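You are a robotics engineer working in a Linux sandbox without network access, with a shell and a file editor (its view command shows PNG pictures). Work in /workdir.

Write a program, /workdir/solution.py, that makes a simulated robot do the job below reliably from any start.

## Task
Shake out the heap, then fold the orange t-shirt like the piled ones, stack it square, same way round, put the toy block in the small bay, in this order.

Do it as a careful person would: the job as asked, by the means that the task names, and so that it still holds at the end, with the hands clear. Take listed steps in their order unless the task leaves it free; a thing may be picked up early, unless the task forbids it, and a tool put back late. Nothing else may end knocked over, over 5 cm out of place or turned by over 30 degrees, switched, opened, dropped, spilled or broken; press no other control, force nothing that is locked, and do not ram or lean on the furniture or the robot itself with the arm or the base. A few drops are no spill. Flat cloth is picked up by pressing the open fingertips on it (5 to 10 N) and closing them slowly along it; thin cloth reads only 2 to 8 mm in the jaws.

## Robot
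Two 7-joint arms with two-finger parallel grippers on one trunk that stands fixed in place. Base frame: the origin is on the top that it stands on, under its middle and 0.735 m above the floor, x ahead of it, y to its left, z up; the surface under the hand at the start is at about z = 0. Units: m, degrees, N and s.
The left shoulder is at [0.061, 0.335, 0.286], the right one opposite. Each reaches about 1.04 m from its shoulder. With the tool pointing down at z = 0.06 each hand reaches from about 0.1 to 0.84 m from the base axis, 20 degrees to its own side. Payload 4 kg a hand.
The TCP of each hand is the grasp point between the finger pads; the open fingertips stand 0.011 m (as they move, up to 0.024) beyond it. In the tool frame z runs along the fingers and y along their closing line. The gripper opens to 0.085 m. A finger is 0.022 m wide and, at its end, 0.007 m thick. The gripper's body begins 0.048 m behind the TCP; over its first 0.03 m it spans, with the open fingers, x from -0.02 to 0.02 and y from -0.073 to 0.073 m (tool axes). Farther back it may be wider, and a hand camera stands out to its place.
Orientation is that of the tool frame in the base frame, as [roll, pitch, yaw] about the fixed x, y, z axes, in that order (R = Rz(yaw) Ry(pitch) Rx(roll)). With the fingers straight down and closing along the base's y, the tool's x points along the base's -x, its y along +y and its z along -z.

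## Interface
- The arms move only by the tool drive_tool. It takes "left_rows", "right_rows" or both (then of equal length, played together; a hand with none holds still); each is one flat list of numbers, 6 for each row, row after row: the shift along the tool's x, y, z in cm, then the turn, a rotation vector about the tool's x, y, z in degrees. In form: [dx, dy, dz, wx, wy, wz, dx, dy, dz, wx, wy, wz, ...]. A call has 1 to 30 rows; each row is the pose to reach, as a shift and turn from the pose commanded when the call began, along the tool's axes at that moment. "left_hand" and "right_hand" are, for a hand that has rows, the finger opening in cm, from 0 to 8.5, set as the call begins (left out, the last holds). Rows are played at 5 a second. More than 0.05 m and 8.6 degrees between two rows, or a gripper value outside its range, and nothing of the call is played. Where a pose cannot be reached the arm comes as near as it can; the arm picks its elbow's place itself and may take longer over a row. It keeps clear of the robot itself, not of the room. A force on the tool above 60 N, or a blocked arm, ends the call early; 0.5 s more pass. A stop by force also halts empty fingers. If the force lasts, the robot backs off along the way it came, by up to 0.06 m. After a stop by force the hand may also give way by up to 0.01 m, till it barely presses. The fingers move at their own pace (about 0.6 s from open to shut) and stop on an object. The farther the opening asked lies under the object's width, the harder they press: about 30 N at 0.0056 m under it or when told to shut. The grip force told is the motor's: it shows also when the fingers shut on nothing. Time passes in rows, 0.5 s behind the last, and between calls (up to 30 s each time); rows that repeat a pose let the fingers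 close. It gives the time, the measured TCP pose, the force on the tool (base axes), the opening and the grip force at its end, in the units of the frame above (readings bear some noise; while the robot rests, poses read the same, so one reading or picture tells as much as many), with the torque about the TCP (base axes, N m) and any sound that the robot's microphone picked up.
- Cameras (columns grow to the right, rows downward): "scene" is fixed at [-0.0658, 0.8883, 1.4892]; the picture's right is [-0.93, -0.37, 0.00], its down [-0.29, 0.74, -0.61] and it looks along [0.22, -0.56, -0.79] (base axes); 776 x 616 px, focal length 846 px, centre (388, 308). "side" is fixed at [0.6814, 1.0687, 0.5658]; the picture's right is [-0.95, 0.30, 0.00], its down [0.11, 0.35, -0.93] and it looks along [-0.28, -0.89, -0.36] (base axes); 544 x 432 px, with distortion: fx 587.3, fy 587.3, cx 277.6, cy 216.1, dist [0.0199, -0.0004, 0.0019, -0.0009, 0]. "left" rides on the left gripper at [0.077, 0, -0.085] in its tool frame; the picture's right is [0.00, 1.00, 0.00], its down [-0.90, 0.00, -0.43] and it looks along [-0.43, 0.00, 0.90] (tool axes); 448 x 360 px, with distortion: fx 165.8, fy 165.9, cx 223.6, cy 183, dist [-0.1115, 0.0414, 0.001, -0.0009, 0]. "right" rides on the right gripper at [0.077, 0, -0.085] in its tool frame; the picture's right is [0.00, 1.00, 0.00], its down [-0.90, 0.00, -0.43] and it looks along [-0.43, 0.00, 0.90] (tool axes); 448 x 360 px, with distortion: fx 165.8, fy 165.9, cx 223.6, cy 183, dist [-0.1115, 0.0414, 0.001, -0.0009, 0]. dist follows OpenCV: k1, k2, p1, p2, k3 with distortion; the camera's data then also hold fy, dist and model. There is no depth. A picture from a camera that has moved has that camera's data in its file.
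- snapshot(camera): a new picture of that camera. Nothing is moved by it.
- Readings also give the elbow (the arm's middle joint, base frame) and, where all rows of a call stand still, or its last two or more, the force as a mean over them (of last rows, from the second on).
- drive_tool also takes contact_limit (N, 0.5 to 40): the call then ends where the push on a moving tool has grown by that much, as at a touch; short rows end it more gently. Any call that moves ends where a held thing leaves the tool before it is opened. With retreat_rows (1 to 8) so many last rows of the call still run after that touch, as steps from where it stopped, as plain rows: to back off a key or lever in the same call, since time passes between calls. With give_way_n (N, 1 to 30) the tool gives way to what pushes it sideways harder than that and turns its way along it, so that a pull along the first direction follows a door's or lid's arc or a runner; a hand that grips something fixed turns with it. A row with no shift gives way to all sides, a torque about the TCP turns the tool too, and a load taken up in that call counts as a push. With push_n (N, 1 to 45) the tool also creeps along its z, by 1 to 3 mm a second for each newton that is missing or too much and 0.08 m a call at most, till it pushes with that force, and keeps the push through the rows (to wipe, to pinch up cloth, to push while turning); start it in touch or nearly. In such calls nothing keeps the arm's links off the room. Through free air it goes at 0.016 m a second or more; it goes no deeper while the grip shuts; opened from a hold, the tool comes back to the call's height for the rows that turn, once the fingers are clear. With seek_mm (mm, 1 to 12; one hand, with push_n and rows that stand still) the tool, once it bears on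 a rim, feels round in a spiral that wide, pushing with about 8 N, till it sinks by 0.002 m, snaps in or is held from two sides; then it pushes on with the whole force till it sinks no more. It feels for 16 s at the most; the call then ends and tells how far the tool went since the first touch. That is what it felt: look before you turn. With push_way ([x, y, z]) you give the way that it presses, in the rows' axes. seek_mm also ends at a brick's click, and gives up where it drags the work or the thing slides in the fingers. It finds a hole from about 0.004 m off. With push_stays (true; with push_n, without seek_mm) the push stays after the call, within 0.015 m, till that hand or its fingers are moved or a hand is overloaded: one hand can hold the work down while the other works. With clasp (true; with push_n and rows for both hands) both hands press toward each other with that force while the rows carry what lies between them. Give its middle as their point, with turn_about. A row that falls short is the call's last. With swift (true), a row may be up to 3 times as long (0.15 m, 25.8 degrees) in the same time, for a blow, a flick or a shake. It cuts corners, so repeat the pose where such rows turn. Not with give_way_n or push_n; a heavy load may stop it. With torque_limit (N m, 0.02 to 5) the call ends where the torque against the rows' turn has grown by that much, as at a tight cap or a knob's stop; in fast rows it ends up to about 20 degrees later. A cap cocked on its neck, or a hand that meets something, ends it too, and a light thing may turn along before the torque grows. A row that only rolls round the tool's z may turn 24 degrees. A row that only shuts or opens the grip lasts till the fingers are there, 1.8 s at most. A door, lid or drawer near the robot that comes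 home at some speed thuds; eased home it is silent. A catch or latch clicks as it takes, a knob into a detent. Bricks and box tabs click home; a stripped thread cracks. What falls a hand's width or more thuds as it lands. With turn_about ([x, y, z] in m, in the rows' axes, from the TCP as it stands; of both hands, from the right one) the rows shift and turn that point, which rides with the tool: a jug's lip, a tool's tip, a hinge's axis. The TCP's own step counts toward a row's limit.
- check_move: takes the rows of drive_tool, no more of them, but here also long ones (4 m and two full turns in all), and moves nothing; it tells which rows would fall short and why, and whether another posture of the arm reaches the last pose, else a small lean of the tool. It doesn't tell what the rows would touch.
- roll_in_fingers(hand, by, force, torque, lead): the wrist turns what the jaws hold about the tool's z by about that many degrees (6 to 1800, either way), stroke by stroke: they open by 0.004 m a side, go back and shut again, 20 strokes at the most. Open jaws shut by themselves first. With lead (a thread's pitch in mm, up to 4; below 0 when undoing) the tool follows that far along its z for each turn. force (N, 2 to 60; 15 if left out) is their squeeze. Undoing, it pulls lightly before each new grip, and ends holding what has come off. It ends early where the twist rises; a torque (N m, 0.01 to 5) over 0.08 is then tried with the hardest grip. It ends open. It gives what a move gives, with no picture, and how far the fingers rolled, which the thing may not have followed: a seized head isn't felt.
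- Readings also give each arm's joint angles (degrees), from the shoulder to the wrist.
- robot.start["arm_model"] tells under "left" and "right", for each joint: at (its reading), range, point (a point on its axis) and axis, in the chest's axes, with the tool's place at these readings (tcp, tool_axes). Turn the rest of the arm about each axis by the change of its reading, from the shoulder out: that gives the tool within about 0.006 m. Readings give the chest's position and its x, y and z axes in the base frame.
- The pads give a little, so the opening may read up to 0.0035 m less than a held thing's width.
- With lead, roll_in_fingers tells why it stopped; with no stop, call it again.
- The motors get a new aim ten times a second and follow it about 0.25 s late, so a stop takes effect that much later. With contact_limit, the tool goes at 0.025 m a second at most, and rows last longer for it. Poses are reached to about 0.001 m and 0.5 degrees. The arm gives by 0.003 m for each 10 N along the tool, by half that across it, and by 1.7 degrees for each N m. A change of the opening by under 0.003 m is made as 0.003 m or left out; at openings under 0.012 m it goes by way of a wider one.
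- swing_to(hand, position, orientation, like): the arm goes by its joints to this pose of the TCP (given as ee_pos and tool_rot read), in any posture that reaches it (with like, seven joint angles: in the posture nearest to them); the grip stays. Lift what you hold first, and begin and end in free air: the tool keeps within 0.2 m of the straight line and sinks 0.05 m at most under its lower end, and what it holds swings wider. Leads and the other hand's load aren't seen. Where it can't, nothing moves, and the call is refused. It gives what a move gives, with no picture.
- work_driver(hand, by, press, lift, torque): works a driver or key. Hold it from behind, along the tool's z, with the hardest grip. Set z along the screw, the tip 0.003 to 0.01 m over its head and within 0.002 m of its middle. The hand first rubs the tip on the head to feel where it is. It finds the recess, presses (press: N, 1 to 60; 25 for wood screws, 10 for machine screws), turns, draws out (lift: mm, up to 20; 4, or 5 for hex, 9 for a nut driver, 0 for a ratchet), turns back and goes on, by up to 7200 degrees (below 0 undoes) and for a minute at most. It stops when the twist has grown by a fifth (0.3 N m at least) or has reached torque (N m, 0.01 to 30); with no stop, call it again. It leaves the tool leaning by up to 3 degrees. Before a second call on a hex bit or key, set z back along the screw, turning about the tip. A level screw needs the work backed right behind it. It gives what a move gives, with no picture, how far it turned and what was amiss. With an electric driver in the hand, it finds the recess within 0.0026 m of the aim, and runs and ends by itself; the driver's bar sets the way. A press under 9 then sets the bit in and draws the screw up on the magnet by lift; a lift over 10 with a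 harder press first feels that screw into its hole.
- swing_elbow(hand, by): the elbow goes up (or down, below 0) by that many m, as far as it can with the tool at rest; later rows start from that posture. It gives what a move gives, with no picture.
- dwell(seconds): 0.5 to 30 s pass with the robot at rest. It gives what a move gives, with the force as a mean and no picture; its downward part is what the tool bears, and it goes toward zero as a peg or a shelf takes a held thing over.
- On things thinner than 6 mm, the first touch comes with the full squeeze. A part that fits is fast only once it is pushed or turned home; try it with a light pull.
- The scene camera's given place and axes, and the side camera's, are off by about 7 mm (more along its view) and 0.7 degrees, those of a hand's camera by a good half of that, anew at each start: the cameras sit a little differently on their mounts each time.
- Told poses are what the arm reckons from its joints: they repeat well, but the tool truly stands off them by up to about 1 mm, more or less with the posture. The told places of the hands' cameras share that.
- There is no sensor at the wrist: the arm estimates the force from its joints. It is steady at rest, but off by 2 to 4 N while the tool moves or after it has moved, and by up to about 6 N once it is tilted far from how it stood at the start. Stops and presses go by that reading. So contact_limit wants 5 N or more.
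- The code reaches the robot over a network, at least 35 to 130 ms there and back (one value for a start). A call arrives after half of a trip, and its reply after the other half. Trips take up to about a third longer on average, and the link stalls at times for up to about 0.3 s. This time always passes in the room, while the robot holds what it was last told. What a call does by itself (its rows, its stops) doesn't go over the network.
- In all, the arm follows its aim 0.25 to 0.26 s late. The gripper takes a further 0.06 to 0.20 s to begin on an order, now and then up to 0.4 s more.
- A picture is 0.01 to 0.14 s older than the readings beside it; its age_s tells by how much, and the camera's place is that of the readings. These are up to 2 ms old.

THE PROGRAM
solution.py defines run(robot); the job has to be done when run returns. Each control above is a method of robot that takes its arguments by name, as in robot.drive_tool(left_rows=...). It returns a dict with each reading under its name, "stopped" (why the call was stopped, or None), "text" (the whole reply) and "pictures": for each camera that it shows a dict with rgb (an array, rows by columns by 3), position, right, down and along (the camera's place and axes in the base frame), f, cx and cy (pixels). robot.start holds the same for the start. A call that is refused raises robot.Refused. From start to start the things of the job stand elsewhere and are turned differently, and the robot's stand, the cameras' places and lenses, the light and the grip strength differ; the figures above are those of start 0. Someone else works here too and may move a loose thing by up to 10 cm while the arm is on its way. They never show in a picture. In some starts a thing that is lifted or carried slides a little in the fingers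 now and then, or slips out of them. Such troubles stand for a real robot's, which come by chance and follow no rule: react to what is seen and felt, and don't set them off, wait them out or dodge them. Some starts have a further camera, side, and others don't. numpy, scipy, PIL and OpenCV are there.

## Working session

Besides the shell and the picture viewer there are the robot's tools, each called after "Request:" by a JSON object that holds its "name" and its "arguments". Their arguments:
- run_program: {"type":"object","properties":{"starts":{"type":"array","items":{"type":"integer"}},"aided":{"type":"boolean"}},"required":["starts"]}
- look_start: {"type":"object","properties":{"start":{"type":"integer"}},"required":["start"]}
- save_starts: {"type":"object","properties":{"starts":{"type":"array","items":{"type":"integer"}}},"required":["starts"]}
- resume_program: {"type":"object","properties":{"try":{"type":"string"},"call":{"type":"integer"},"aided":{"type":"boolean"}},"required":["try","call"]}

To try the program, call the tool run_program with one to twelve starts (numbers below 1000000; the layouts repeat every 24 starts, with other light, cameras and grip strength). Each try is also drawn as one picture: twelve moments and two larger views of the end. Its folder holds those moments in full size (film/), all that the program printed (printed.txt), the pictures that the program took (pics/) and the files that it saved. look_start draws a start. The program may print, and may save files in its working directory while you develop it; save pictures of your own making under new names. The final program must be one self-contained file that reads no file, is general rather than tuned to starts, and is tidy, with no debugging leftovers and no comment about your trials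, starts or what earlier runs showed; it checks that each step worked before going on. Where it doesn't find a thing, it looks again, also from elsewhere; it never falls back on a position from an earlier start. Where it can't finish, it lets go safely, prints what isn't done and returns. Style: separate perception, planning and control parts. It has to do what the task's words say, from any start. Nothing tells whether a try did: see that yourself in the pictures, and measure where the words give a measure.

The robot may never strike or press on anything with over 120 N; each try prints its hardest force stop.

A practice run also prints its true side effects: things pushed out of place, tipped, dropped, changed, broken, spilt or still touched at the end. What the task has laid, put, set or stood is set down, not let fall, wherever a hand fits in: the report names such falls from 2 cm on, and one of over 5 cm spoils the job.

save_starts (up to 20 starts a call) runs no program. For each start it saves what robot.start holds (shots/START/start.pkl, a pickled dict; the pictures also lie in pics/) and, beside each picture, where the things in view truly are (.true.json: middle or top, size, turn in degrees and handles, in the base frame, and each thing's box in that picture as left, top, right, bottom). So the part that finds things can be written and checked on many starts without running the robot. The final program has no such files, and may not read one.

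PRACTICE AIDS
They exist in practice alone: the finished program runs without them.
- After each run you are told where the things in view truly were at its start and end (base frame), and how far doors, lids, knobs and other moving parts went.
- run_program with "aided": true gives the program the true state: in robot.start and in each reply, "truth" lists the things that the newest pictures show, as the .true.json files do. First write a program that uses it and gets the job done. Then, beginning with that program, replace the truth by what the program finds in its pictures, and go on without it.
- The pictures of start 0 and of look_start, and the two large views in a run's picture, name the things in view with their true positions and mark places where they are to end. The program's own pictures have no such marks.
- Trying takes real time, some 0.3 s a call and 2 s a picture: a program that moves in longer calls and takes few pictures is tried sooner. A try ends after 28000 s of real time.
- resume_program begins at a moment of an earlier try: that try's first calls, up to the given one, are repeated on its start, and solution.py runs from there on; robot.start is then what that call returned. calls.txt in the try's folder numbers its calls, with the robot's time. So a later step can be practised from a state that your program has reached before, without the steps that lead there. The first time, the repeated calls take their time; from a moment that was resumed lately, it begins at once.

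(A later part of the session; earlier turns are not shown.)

```bash
cd /workdir && ls && cat build.sh && wc -l src/*.py exp/*.py tools/*.py && cat src/a_head.py src/b_see.py
```

```text
build.sh
exp
out
pics
runs
shots
solution.py
src
src_009
src_010
src_014
start0
tools
#!/bin/bash
cd /workdir; cat src/a_head.py src/b_see.py src/c_plan.py src/d_ctl.py src/e_job.py "$@" > solution.py
    67 src/a_head.py
   349 src/b_see.py
   413 src/c_plan.py
   161 src/d_ctl.py
   223 src/e_job.py
   121 exp/base.py
    92 exp/dbg.py
    13 exp/e1.py
    45 exp/e2.py
    63 exp/e3.py
    60 exp/e4.py
   107 exp/job5.py
     7 exp/vary10.py
     4 exp/vary11.py
    26 tools/cal.py
    34 tools/cal2.py
    22 tools/flap.py
    42 tools/geo.py
    17 tools/grips.py
    32 tools/kin.py
    51 tools/mock.py
    84 tools/mock2.py
    16 tools/mont.py
    24 tools/neck.py
    12 tools/neckrow.py
    11 tools/s.py
    27 tools/sides.py
    27 tools/stages.py
    26 tools/swivel.py
     7 tools/v.py
  2183 total
"""Shake out a t-shirt, fold it, stack it on the pile and put the toy block away.

Parts: geometry, perception (pictures -> places), planning (places -> hand paths),
control (paths -> robot calls) and the job itself. Units are m and degrees.
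"""
import contextlib
import itertools
import math
from collections import namedtuple

import cv2
import numpy as np
from scipy.spatial.transform import Rotation

HANDS = ("left", "right")
SIDE = {"left": 1, "right": -1}


class Setback(Exception):
    """A step did not work."""


# ---------------------------------------------------------------- geometry

def unit(heading):
    return np.array([math.cos(math.radians(heading)), math.sin(math.radians(heading))])


def heading_of(vector):
    return math.degrees(math.atan2(vector[1], vector[0]))


def wrap(angle):
    return (angle + 180) % 360 - 180


class Frame:
    """A place on the table with a heading: 'ahead' runs along it, 'left' across it."""

    def __init__(self, origin, heading):
        self.origin, self.heading = np.array(origin[:2], float), heading
        self.axes = np.array([unit(heading), unit(heading + 90)])

    def at(self, ahead, left=0.0):
        return self.origin + ahead * self.axes[0] + left * self.axes[1]

    def local(self, points):
        return (np.asarray(points)[..., :2] - self.origin) @ self.axes.T


class Box(Frame):
    """A rectangle about its middle, 'length' along the heading."""

    def __init__(self, origin, heading, length, width):
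        super().__init__(origin, heading)
        self.length, self.width = length, width

    def corners(self):
        return np.array([self.at(a * self.length / 2, b * self.width / 2)
                         for a, b in ((1, 1), (1, -1), (-1, -1), (-1, 1))])

    def facing(self, heading):
        """The same rectangle, described from the side nearest to this heading."""
        quarters = round(wrap(heading - self.heading) / 90)
        size = (self.width, self.length) if quarters % 2 else (self.length, self.width)
        return Box(self.origin, wrap(self.heading + 90 * quarters), *size)


# -------------------------------------------------------------- perception

# Colours as ranges of log(red/green) and log(green/blue), with the table top as white.
ORANGE = ((0.36, 1.4), (0.36, 1.4))
TEAL = ((-0.9, -0.36), (-0.06, 0.14))
TRAY_WOOD = ((0.04, 0.24), (0.13, 0.45))
BLOCK_WOOD = ((0.12, 1.5), (0.14, 0.6))
TABLE_GREY = ((-0.07, 0.07), (-0.08, 0.09))
PACKETS = (((0.6, 1.4), (-0.1, 0.25)), ((0.03, 0.27), (0.58, 1.3)),
           ((-0.8, -0.35), (0.2, 0.45)), ((-0.6, -0.25), (-0.5, -0.25)))
LETTER_RED = 0.29

PILE_TOP, TRAY_RIM, BLOCK_SIZE, PACKET_MIDDLE = 0.047, 0.018, 0.04, 0.03


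class View:
    """One picture, balanced to the table's white, to be read at points of the base frame."""

    def __init__(self, picture, opening=None):
        self.camera, self.on_hand = picture, opening is not None
        self.position = np.array(picture["position"], float)
        image = cv2.GaussianBlur(picture["rgb"].astype(np.float32), (0, 0), 0.7) + 4
        self.clear = np.ones(image.shape[:2], np.float32)
        if opening is not None:
            row, column = np.indices(self.clear.shape)
            below = row - picture["cy"] - 5
            self.clear[(below > 0) & (abs(column - picture["cx"]) < 22 + 700 * opening + 1.25 * below)] = 0
        pixels = image[self.clear > 0][::7]
        light = pixels.mean(1)
        pale = (np.ptp(pixels, axis=1) < 0.3 * pixels.max(1)) & (light > np.percentile(light, 45))
        self.image = image / np.median(pixels[pale] if pale.any() else pixels, axis=0)

    def project(self, points):
        camera, ray = self.camera, points - self.position
        depth = np.maximum(ray @ camera["along"], 1e-3)
        x, y = ray @ camera["right"] / depth, ray @ camera["down"] / depth
        k1, k2, p1, p2, k3 = camera.get("dist", np.zeros(5))
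        r2 = np.minimum(x * x + y * y, 25)
        gain = 1 + r2 * (k1 + r2 * (k2 + r2 * k3))
        x, y = (x * gain + 2 * p1 * x * y + p2 * (r2 + 2 * x * x),
                y * gain + 2 * p2 * x * y + p1 * (r2 + 2 * y * y))
        return (np.clip(camera["cx"] + camera["f"] * x, -9, 9999).astype(np.float32),
                np.clip(camera["cy"] + camera.get("fy", camera["f"]) * y, -9, 9999).astype(np.float32))


class Grid:
    """Square cells over a box on the table; rows run ahead and columns to the left."""

    def __init__(self, box, cell):
        self.box, self.cell = box, cell
        ahead, left = np.meshgrid(np.arange(-box.length / 2, box.length / 2, cell),
                                  np.arange(-box.width / 2, box.width / 2, cell), indexing="ij")
        self.points = box.origin + np.dstack([ahead, left]) @ box.axes

    def index(self, points):
        cells = (self.box.local(points) + (self.box.length / 2, self.box.width / 2)) / self.cell
        cells = np.clip(np.rint(cells).astype(int), 0, np.array(self.points.shape[:2]) - 1)
        return cells[..., 0], cells[..., 1]

    def disc(self, radius):
        size = 2 * round(radius / self.cell) + 1
        return cv2.getStructuringElement(cv2.MORPH_ELLIPSE, (size, size))

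    def morph(self, mask, operation, radius):
        return cv2.morphologyEx(mask.astype(np.uint8), operation, self.disc(radius)) > 0

    def around(self, mask, width):
        return self.morph(mask, cv2.MORPH_DILATE, width) & ~self.morph(mask, cv2.MORPH_DILATE, 0.012)

    def blobs(self, mask, smallest, largest=10.0):
        """The connected parts of a mask with an area in this range, the largest first."""
        count, labels, stats, _ = cv2.connectedComponentsWithStats(mask.astype(np.uint8))
        areas = stats[:, cv2.CC_STAT_AREA] * self.cell ** 2
        return [labels == k for k in sorted(range(1, count), key=lambda k: -areas[k])
                if smallest <= areas[k] <= largest]

    def outline(self, mask):
        contours, _ = cv2.findContours(mask.astype(np.uint8), cv2.RETR_EXTERNAL, cv2.CHAIN_APPROX_NONE)
        cells = max(contours, key=len)[:, 0]
        return self.points[cells[:, 1], cells[:, 0]]


class Plan:
    """What a view shows of a level plane, seen from straight above."""

    def __init__(self, view, grid, height):
        u, v = view.project(np.dstack([grid.points, np.full(grid.points.shape[:2], height)]))
        self.seen = cv2.remap(view.clear, u, v, cv2.INTER_LINEAR) > 0.99
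        colour = np.log(cv2.remap(view.image, u, v, cv2.INTER_LINEAR, borderValue=(1, 1, 1)))
        self.red, self.yellow = colour[..., 0] - colour[..., 1], colour[..., 1] - colour[..., 2]
        self.light = np.exp(colour.max(2))

    def coloured(self, colour):
        (red_low, red_high), (yellow_low, yellow_high) = colour
        return ((self.red > red_low) & (self.red < red_high)
                & (self.yellow > yellow_low) & (self.yellow < yellow_high) & (self.light > 0.1))

    def bare(self):
        return self.coloured(TABLE_GREY) & (self.light > 0.42)


TABLE_GRID = Grid(Box((0.45, 0), 0, 1.2, 1.9), 0.004)


def agreed(plans, masks):
    """The cells that are set in every plan that sees them: tall things lose their smear."""
    seen = np.any([plan.seen for plan in plans], axis=0)
    return seen & np.all([mask | ~plan.seen for plan, mask in zip(plans, masks)], axis=0)


def bounding_box(points):
    middle, size, angle = cv2.minAreaRect(points.astype(np.float32))
    return Box(middle, angle, *size)


def edge(points, frame, start, end):
    """The line (offset, slope) that bounds the points ahead of the frame, over a stretch across it."""
    ahead, left = frame.local(points).T
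    stations = np.linspace(start, end, 13)
    near = [ahead[abs(left - station) < 0.004] for station in stations]
    if sum(len(part) > 0 for part in near) < 7:
        raise Setback("an edge is not in sight")
    across, reach = np.array([(station, part.max()) for station, part in zip(stations, near) if len(part)]).T
    first, second = np.triu_indices(len(across), 3)
    slope = np.median((reach[second] - reach[first]) / (across[second] - across[first]))
    return np.median(reach - slope * across), slope


def fitted_box(points, heading):
    """The rectangle through the middle stretches of an outline's four sides."""
    box = bounding_box(points).facing(heading)
    for _ in range(2):
        spans = (0.36 * box.width, 0.36 * box.length) * 2
        sides = [edge(points, Frame(box.origin, box.heading + 90 * k), -span, span) for k, span in enumerate(spans)]
        (front, left, back, right), slopes = np.array(sides).T
        turn = math.degrees(math.atan(np.average(slopes, weights=np.square(spans))))
        box = Box(box.at((front - back) / 2, (left - right) / 2), box.heading - turn, front + back, left + right)
    return box


def find_back_wall(views):
    """The row of packets along the back wall, as a frame that faces the wall."""
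    spots = []
    for view in views:
        plan = Plan(view, TABLE_GRID, PACKET_MIDDLE)
        for colour in PACKETS:
            mask = TABLE_GRID.morph(plan.coloured(colour) & (plan.light > 0.3), cv2.MORPH_OPEN, 0.008)
            spots += [TABLE_GRID.points[blob].mean(0) for blob in TABLE_GRID.blobs(mask, 0.0009, 0.009)]
    spots = np.array([spot for spot in spots if spot[0] > 0.25])
    best = spots[:0]
    for one, other in itertools.combinations(spots, 2):
        if np.linalg.norm(one - other) > 0.15:
            row = spots[abs(Frame(one, heading_of(other - one)).local(spots)[:, 1]) < 0.02]
            best = max(best, row, key=len)
    if len(best) < 3:
        return None
    normal = np.linalg.svd(best - best.mean(0))[2][1]
    return Frame(best.mean(0), heading_of(normal * np.sign(normal @ best.mean(0))))


def spot(views, colour, ground):
    """Roughly where cloth of this colour lies on that ground, even if it is partly hidden."""
    spots = []
    for view in views:
        plan = Plan(view, TABLE_GRID, 0.04)
        for blob in TABLE_GRID.blobs(TABLE_GRID.morph(plan.coloured(colour) & plan.seen, cv2.MORPH_OPEN, 0.008), 0.004):
            share = plan.coloured(ground)[TABLE_GRID.around(blob, 0.06) & plan.seen].mean()
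            if share > 0.2:
                spots.append((share * blob.sum(), TABLE_GRID.points[blob].mean(0)))
    return max(spots, key=lambda item: item[0])[1] if spots else None


def find_cloth(views, grid, height):
    """The cells that the orange shirt covers."""
    plans = [Plan(view, grid, height) for view in views]
    mask = grid.morph(agreed(plans, [plan.coloured(ORANGE) for plan in plans]), cv2.MORPH_CLOSE, 0.004)
    blobs = grid.blobs(mask, 0.012)
    return blobs[0] if blobs else None


def collar_strength(view, box, height):
    """How much seam shows in the middle of the box's front end."""
    grid = Grid(Box(box.at(box.length / 2 - 0.045), box.heading, 0.05, 0.09), 0.002)
    light = np.log(Plan(view, grid, height).light)
    return np.abs(cv2.GaussianBlur(light, (0, 0), 1) - cv2.GaussianBlur(light, (0, 0), 4)).mean()


def find_pile(view):
    """The top shirt of the pile, heading for its collar, if the view shows all of it."""
    plan = Plan(view, TABLE_GRID, PILE_TOP)
    for blob in TABLE_GRID.blobs(plan.coloured(TEAL) & plan.seen, 0.02, 0.07):
        rim = TABLE_GRID.morph(blob, cv2.MORPH_DILATE, 0.036) & ~blob
        if plan.seen[rim].all() and plan.coloured(TRAY_WOOD)[rim].mean() > 0.2:
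            grid = Grid(Box(TABLE_GRID.points[blob].mean(0), 0, 0.4, 0.4), 0.002)
            points = grid.outline(grid.blobs(Plan(view, grid, PILE_TOP - 0.008).coloured(TEAL), 0)[0])
            rough = bounding_box(points)
            pile = fitted_box(points, rough.heading + (0 if rough.length > rough.width else 90))
            return max(pile, pile.facing(pile.heading + 180), key=lambda box: collar_strength(view, box, PILE_TOP))
    return None


def find_tray(view, pile):
    """The tray that the pile lies in, heading for its small bay."""
    grid = Grid(Box(pile.origin, pile.heading, 0.56, 0.4), 0.002)
    plan = Plan(view, grid, TRAY_RIM)
    mask = grid.morph(plan.coloured(TRAY_WOOD) | plan.coloured(TEAL) | plan.coloured(ORANGE), cv2.MORPH_CLOSE, 0.012)
    blobs = grid.blobs(grid.morph(mask, cv2.MORPH_OPEN, 0.01), 0.05)
    if not blobs:
        raise Setback("the tray is not in sight")
    tray = fitted_box(grid.outline(blobs[0]), pile.heading)
    return tray.facing(heading_of(tray.origin - pile.origin))


def find_block(views, wall):
    """The toy block on the bare table, from the view that looks down on it most steeply."""
    found = []
    for view in views:
        plan = Plan(view, TABLE_GRID, BLOCK_SIZE)
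        mask = TABLE_GRID.morph(plan.coloured(BLOCK_WOOD) & plan.seen, cv2.MORPH_OPEN, 0.008)
        for blob in TABLE_GRID.blobs(mask, 0.0009, 0.005):
            middle = TABLE_GRID.points[blob].mean(0)
            lettered = np.percentile(plan.red[blob], 90) > LETTER_RED
            alone = plan.bare()[TABLE_GRID.around(blob, 0.03)].mean() > 0.55
            if lettered and alone and wall.local(middle)[0] < -0.08:
                offset = view.position[:2] - middle
                found.append((np.linalg.norm(offset) / view.position[2], view, middle))
    if not found:
        return None
    _, view, middle = min(found, key=lambda item: item[0])
    grid = Grid(Box(middle, 0, 0.14, 0.14), 0.001)
    top, foot = (Plan(view, grid, height) for height in (BLOCK_SIZE, 0.004))
    mask = grid.morph(top.coloured(BLOCK_WOOD) & (foot.coloured(BLOCK_WOOD) | ~foot.seen), cv2.MORPH_CLOSE, 0.003)
    blobs = grid.blobs(grid.morph(mask, cv2.MORPH_OPEN, 0.003), 0.0005)
    return bounding_box(grid.outline(blobs[0])) if blobs else None


def block_is_in(view, bay):
    grid = Grid(Box(bay.origin, bay.heading, 0.044, 0.21), 0.002)
    plan = Plan(view, grid, BLOCK_SIZE)
    return ((plan.red > LETTER_RED) & plan.seen).sum() * grid.cell ** 2 > 0.00025


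def free_room(views, cloth, solids):
    """For each cell of the table, how far it is to the nearest thing that is not the shirt."""
    plans = [Plan(view, TABLE_GRID, 0.0) for view in views]
    taken = agreed(plans, [~plan.bare() & ~plan.coloured(ORANGE) for plan in plans])
    taken &= ~TABLE_GRID.morph(cloth, cv2.MORPH_DILATE, 0.03)
    taken = TABLE_GRID.morph(taken, cv2.MORPH_OPEN, 0.008)
    for box in solids:
        taken |= (abs(box.local(TABLE_GRID.points)) < (box.length / 2, box.width / 2)).all(2)
    return cv2.distanceTransform((~taken).astype(np.uint8), cv2.DIST_L2, 5) * TABLE_GRID.cell


def cloth_outline(views, near, height):
    grid = Grid(Box(near, 0, 0.84, 0.84), 0.002)
    mask = find_cloth(views, grid, height)
    if mask is None:
        raise Setback("the shirt is not in sight")
    return grid.outline(mask)


def tip_of(outline, near, heading):
    """The point of an outline, near a place, that sticks out farthest along a heading."""
    points = outline[np.linalg.norm(outline - near, axis=1) < 0.03]
    if not len(points):
        raise Setback("a sleeve is not where it was")
    reach = points @ unit(heading)
    return points[reach > reach.max() - 0.003].mean(0)


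def find_sleeves(views, near, heading):
    """The two corners that stick out of the heap farthest from each other, each seen from its own side."""
    hull = cv2.convexHull(cloth_outline(views.values(), near, 0.005).astype(np.float32))[:, 0]
    spans = np.linalg.norm(hull[:, None] - hull, axis=2)
    left = max(np.unravel_index(spans.argmax(), spans.shape), key=lambda k: hull[k] @ unit(heading + 90))
    far = hull[spans[left] > spans.max() - 0.015]
    across = heading_of(hull[left] - far.mean(0))
    corners = {"left": (hull[left], across), "right": (far[(far @ unit(across + 90)).argmax()], across + 153)}
    return {hand: tip_of(cloth_outline([views[hand]], near, 0.003), *corners[hand]) for hand in HANDS}


def flap_edge(view, crease, left):
    """Where the shoulder seam of a flap that lies folded over a crease shows as a dark line, if it does."""
    grid = Grid(Box(crease.at(0.09, left), crease.heading, 0.2, 0.07), 0.001)
    light = np.log(Plan(view, grid, 0.005).light)
    dark = np.clip(cv2.GaussianBlur(light, (0, 0), 6) - cv2.GaussianBlur(light, (0, 0), 1.2), -0.06, 0.06)
    depth, slope, across = np.meshgrid(np.arange(0.055, 0.13, 0.001), np.arange(0.15, 0.75, 0.05),
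                                       np.linspace(-0.03, 0.03, 31), indexing="ij")
    lines = crease.origin + np.stack([depth - slope * across * np.sign(left), left + across], -1) @ crease.axes
    darkness = dark[grid.index(lines)].mean(2).max(1)
    return crease.at(depth[darkness.argmax(), 0, 0], left) if darkness.max() > 0.03 else None


class Shape:
    """An outline, measured in a frame."""

    def __init__(self, outline, frame):
        self.frame, self.local = frame, frame.local(outline)

    def reach(self, axis, sign, station):
        near = self.local[abs(self.local[:, 1 - axis] - station) < 0.006, axis] * sign
        if not len(near):
            raise Setback("the shirt is out of shape")
        return sign * near.max()

    def back(self, left):
        """Where the outline's back end is, at a place across it."""
        return self.reach(0, -1, left)

    def side(self, sign, ahead):
        """Where the outline's left (+1) or right (-1) side is, at a place along it."""
        return self.reach(1, sign, ahead)

    def cuff(self, sign):
        """The outer end of a sleeve."""
        upper = self.local[self.local[:, 0] < -0.2]
        reach = upper[:, 1] * sign
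        return np.array([upper[reach > reach.max() - 0.015, 0].mean(), sign * reach.max()])

    def neck(self):
        """How far to the left the notch of the collar lies."""
        body = self.local[abs(self.local[:, 1]) < 0.12]
        hull = cv2.convexHull(body.astype(np.float32))
        top = body[(body[:, 0] < body[:, 0].min() + 0.05) & (abs(body[:, 1]) < 0.075)]
        depth = np.array([cv2.pointPolygonTest(hull, point.tolist(), True) for point in top])
        if not len(top) or depth.max() < 0.006:
            return 0.0
        return np.average(top[:, 1], weights=np.maximum(depth - 0.4 * depth.max(), 0))


class Spread(Shape):
    """A shirt that lies spread out. Its frame stands mid-hem and heads from the collar to the hem."""

    def __init__(self, outline, heading):
        reach = Frame((0, 0), heading).local(outline)
        lower = reach[reach[:, 0] > reach[:, 0].max() - 0.15, 1]
        frame = Frame(Frame((0, 0), heading).at(reach[:, 0].max(), (lower.min() + lower.max()) / 2), heading)
        for _ in range(3):
            hem, hem_slope = edge(outline, frame, -0.11, 0.11)
            left, left_slope = edge(outline, Frame(frame.origin, frame.heading + 90), 0.04, 0.16)
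            right, right_slope = edge(outline, Frame(frame.origin, frame.heading - 90), -0.16, -0.04)
            left, right = left + 0.1 * left_slope, right - 0.1 * right_slope
            turn = math.degrees(math.atan((2 * hem_slope + left_slope + right_slope) / 4))
            frame = Frame(frame.at(hem, (left - right) / 2), frame.heading - turn)
        super().__init__(outline, frame)
        self.width = left + right
        self.length, slope = edge(outline, Frame(frame.origin, frame.heading + 180), -0.11, 0.11)
        self.top = Frame(frame.at(-self.length), frame.heading - math.degrees(math.atan(slope)))
```

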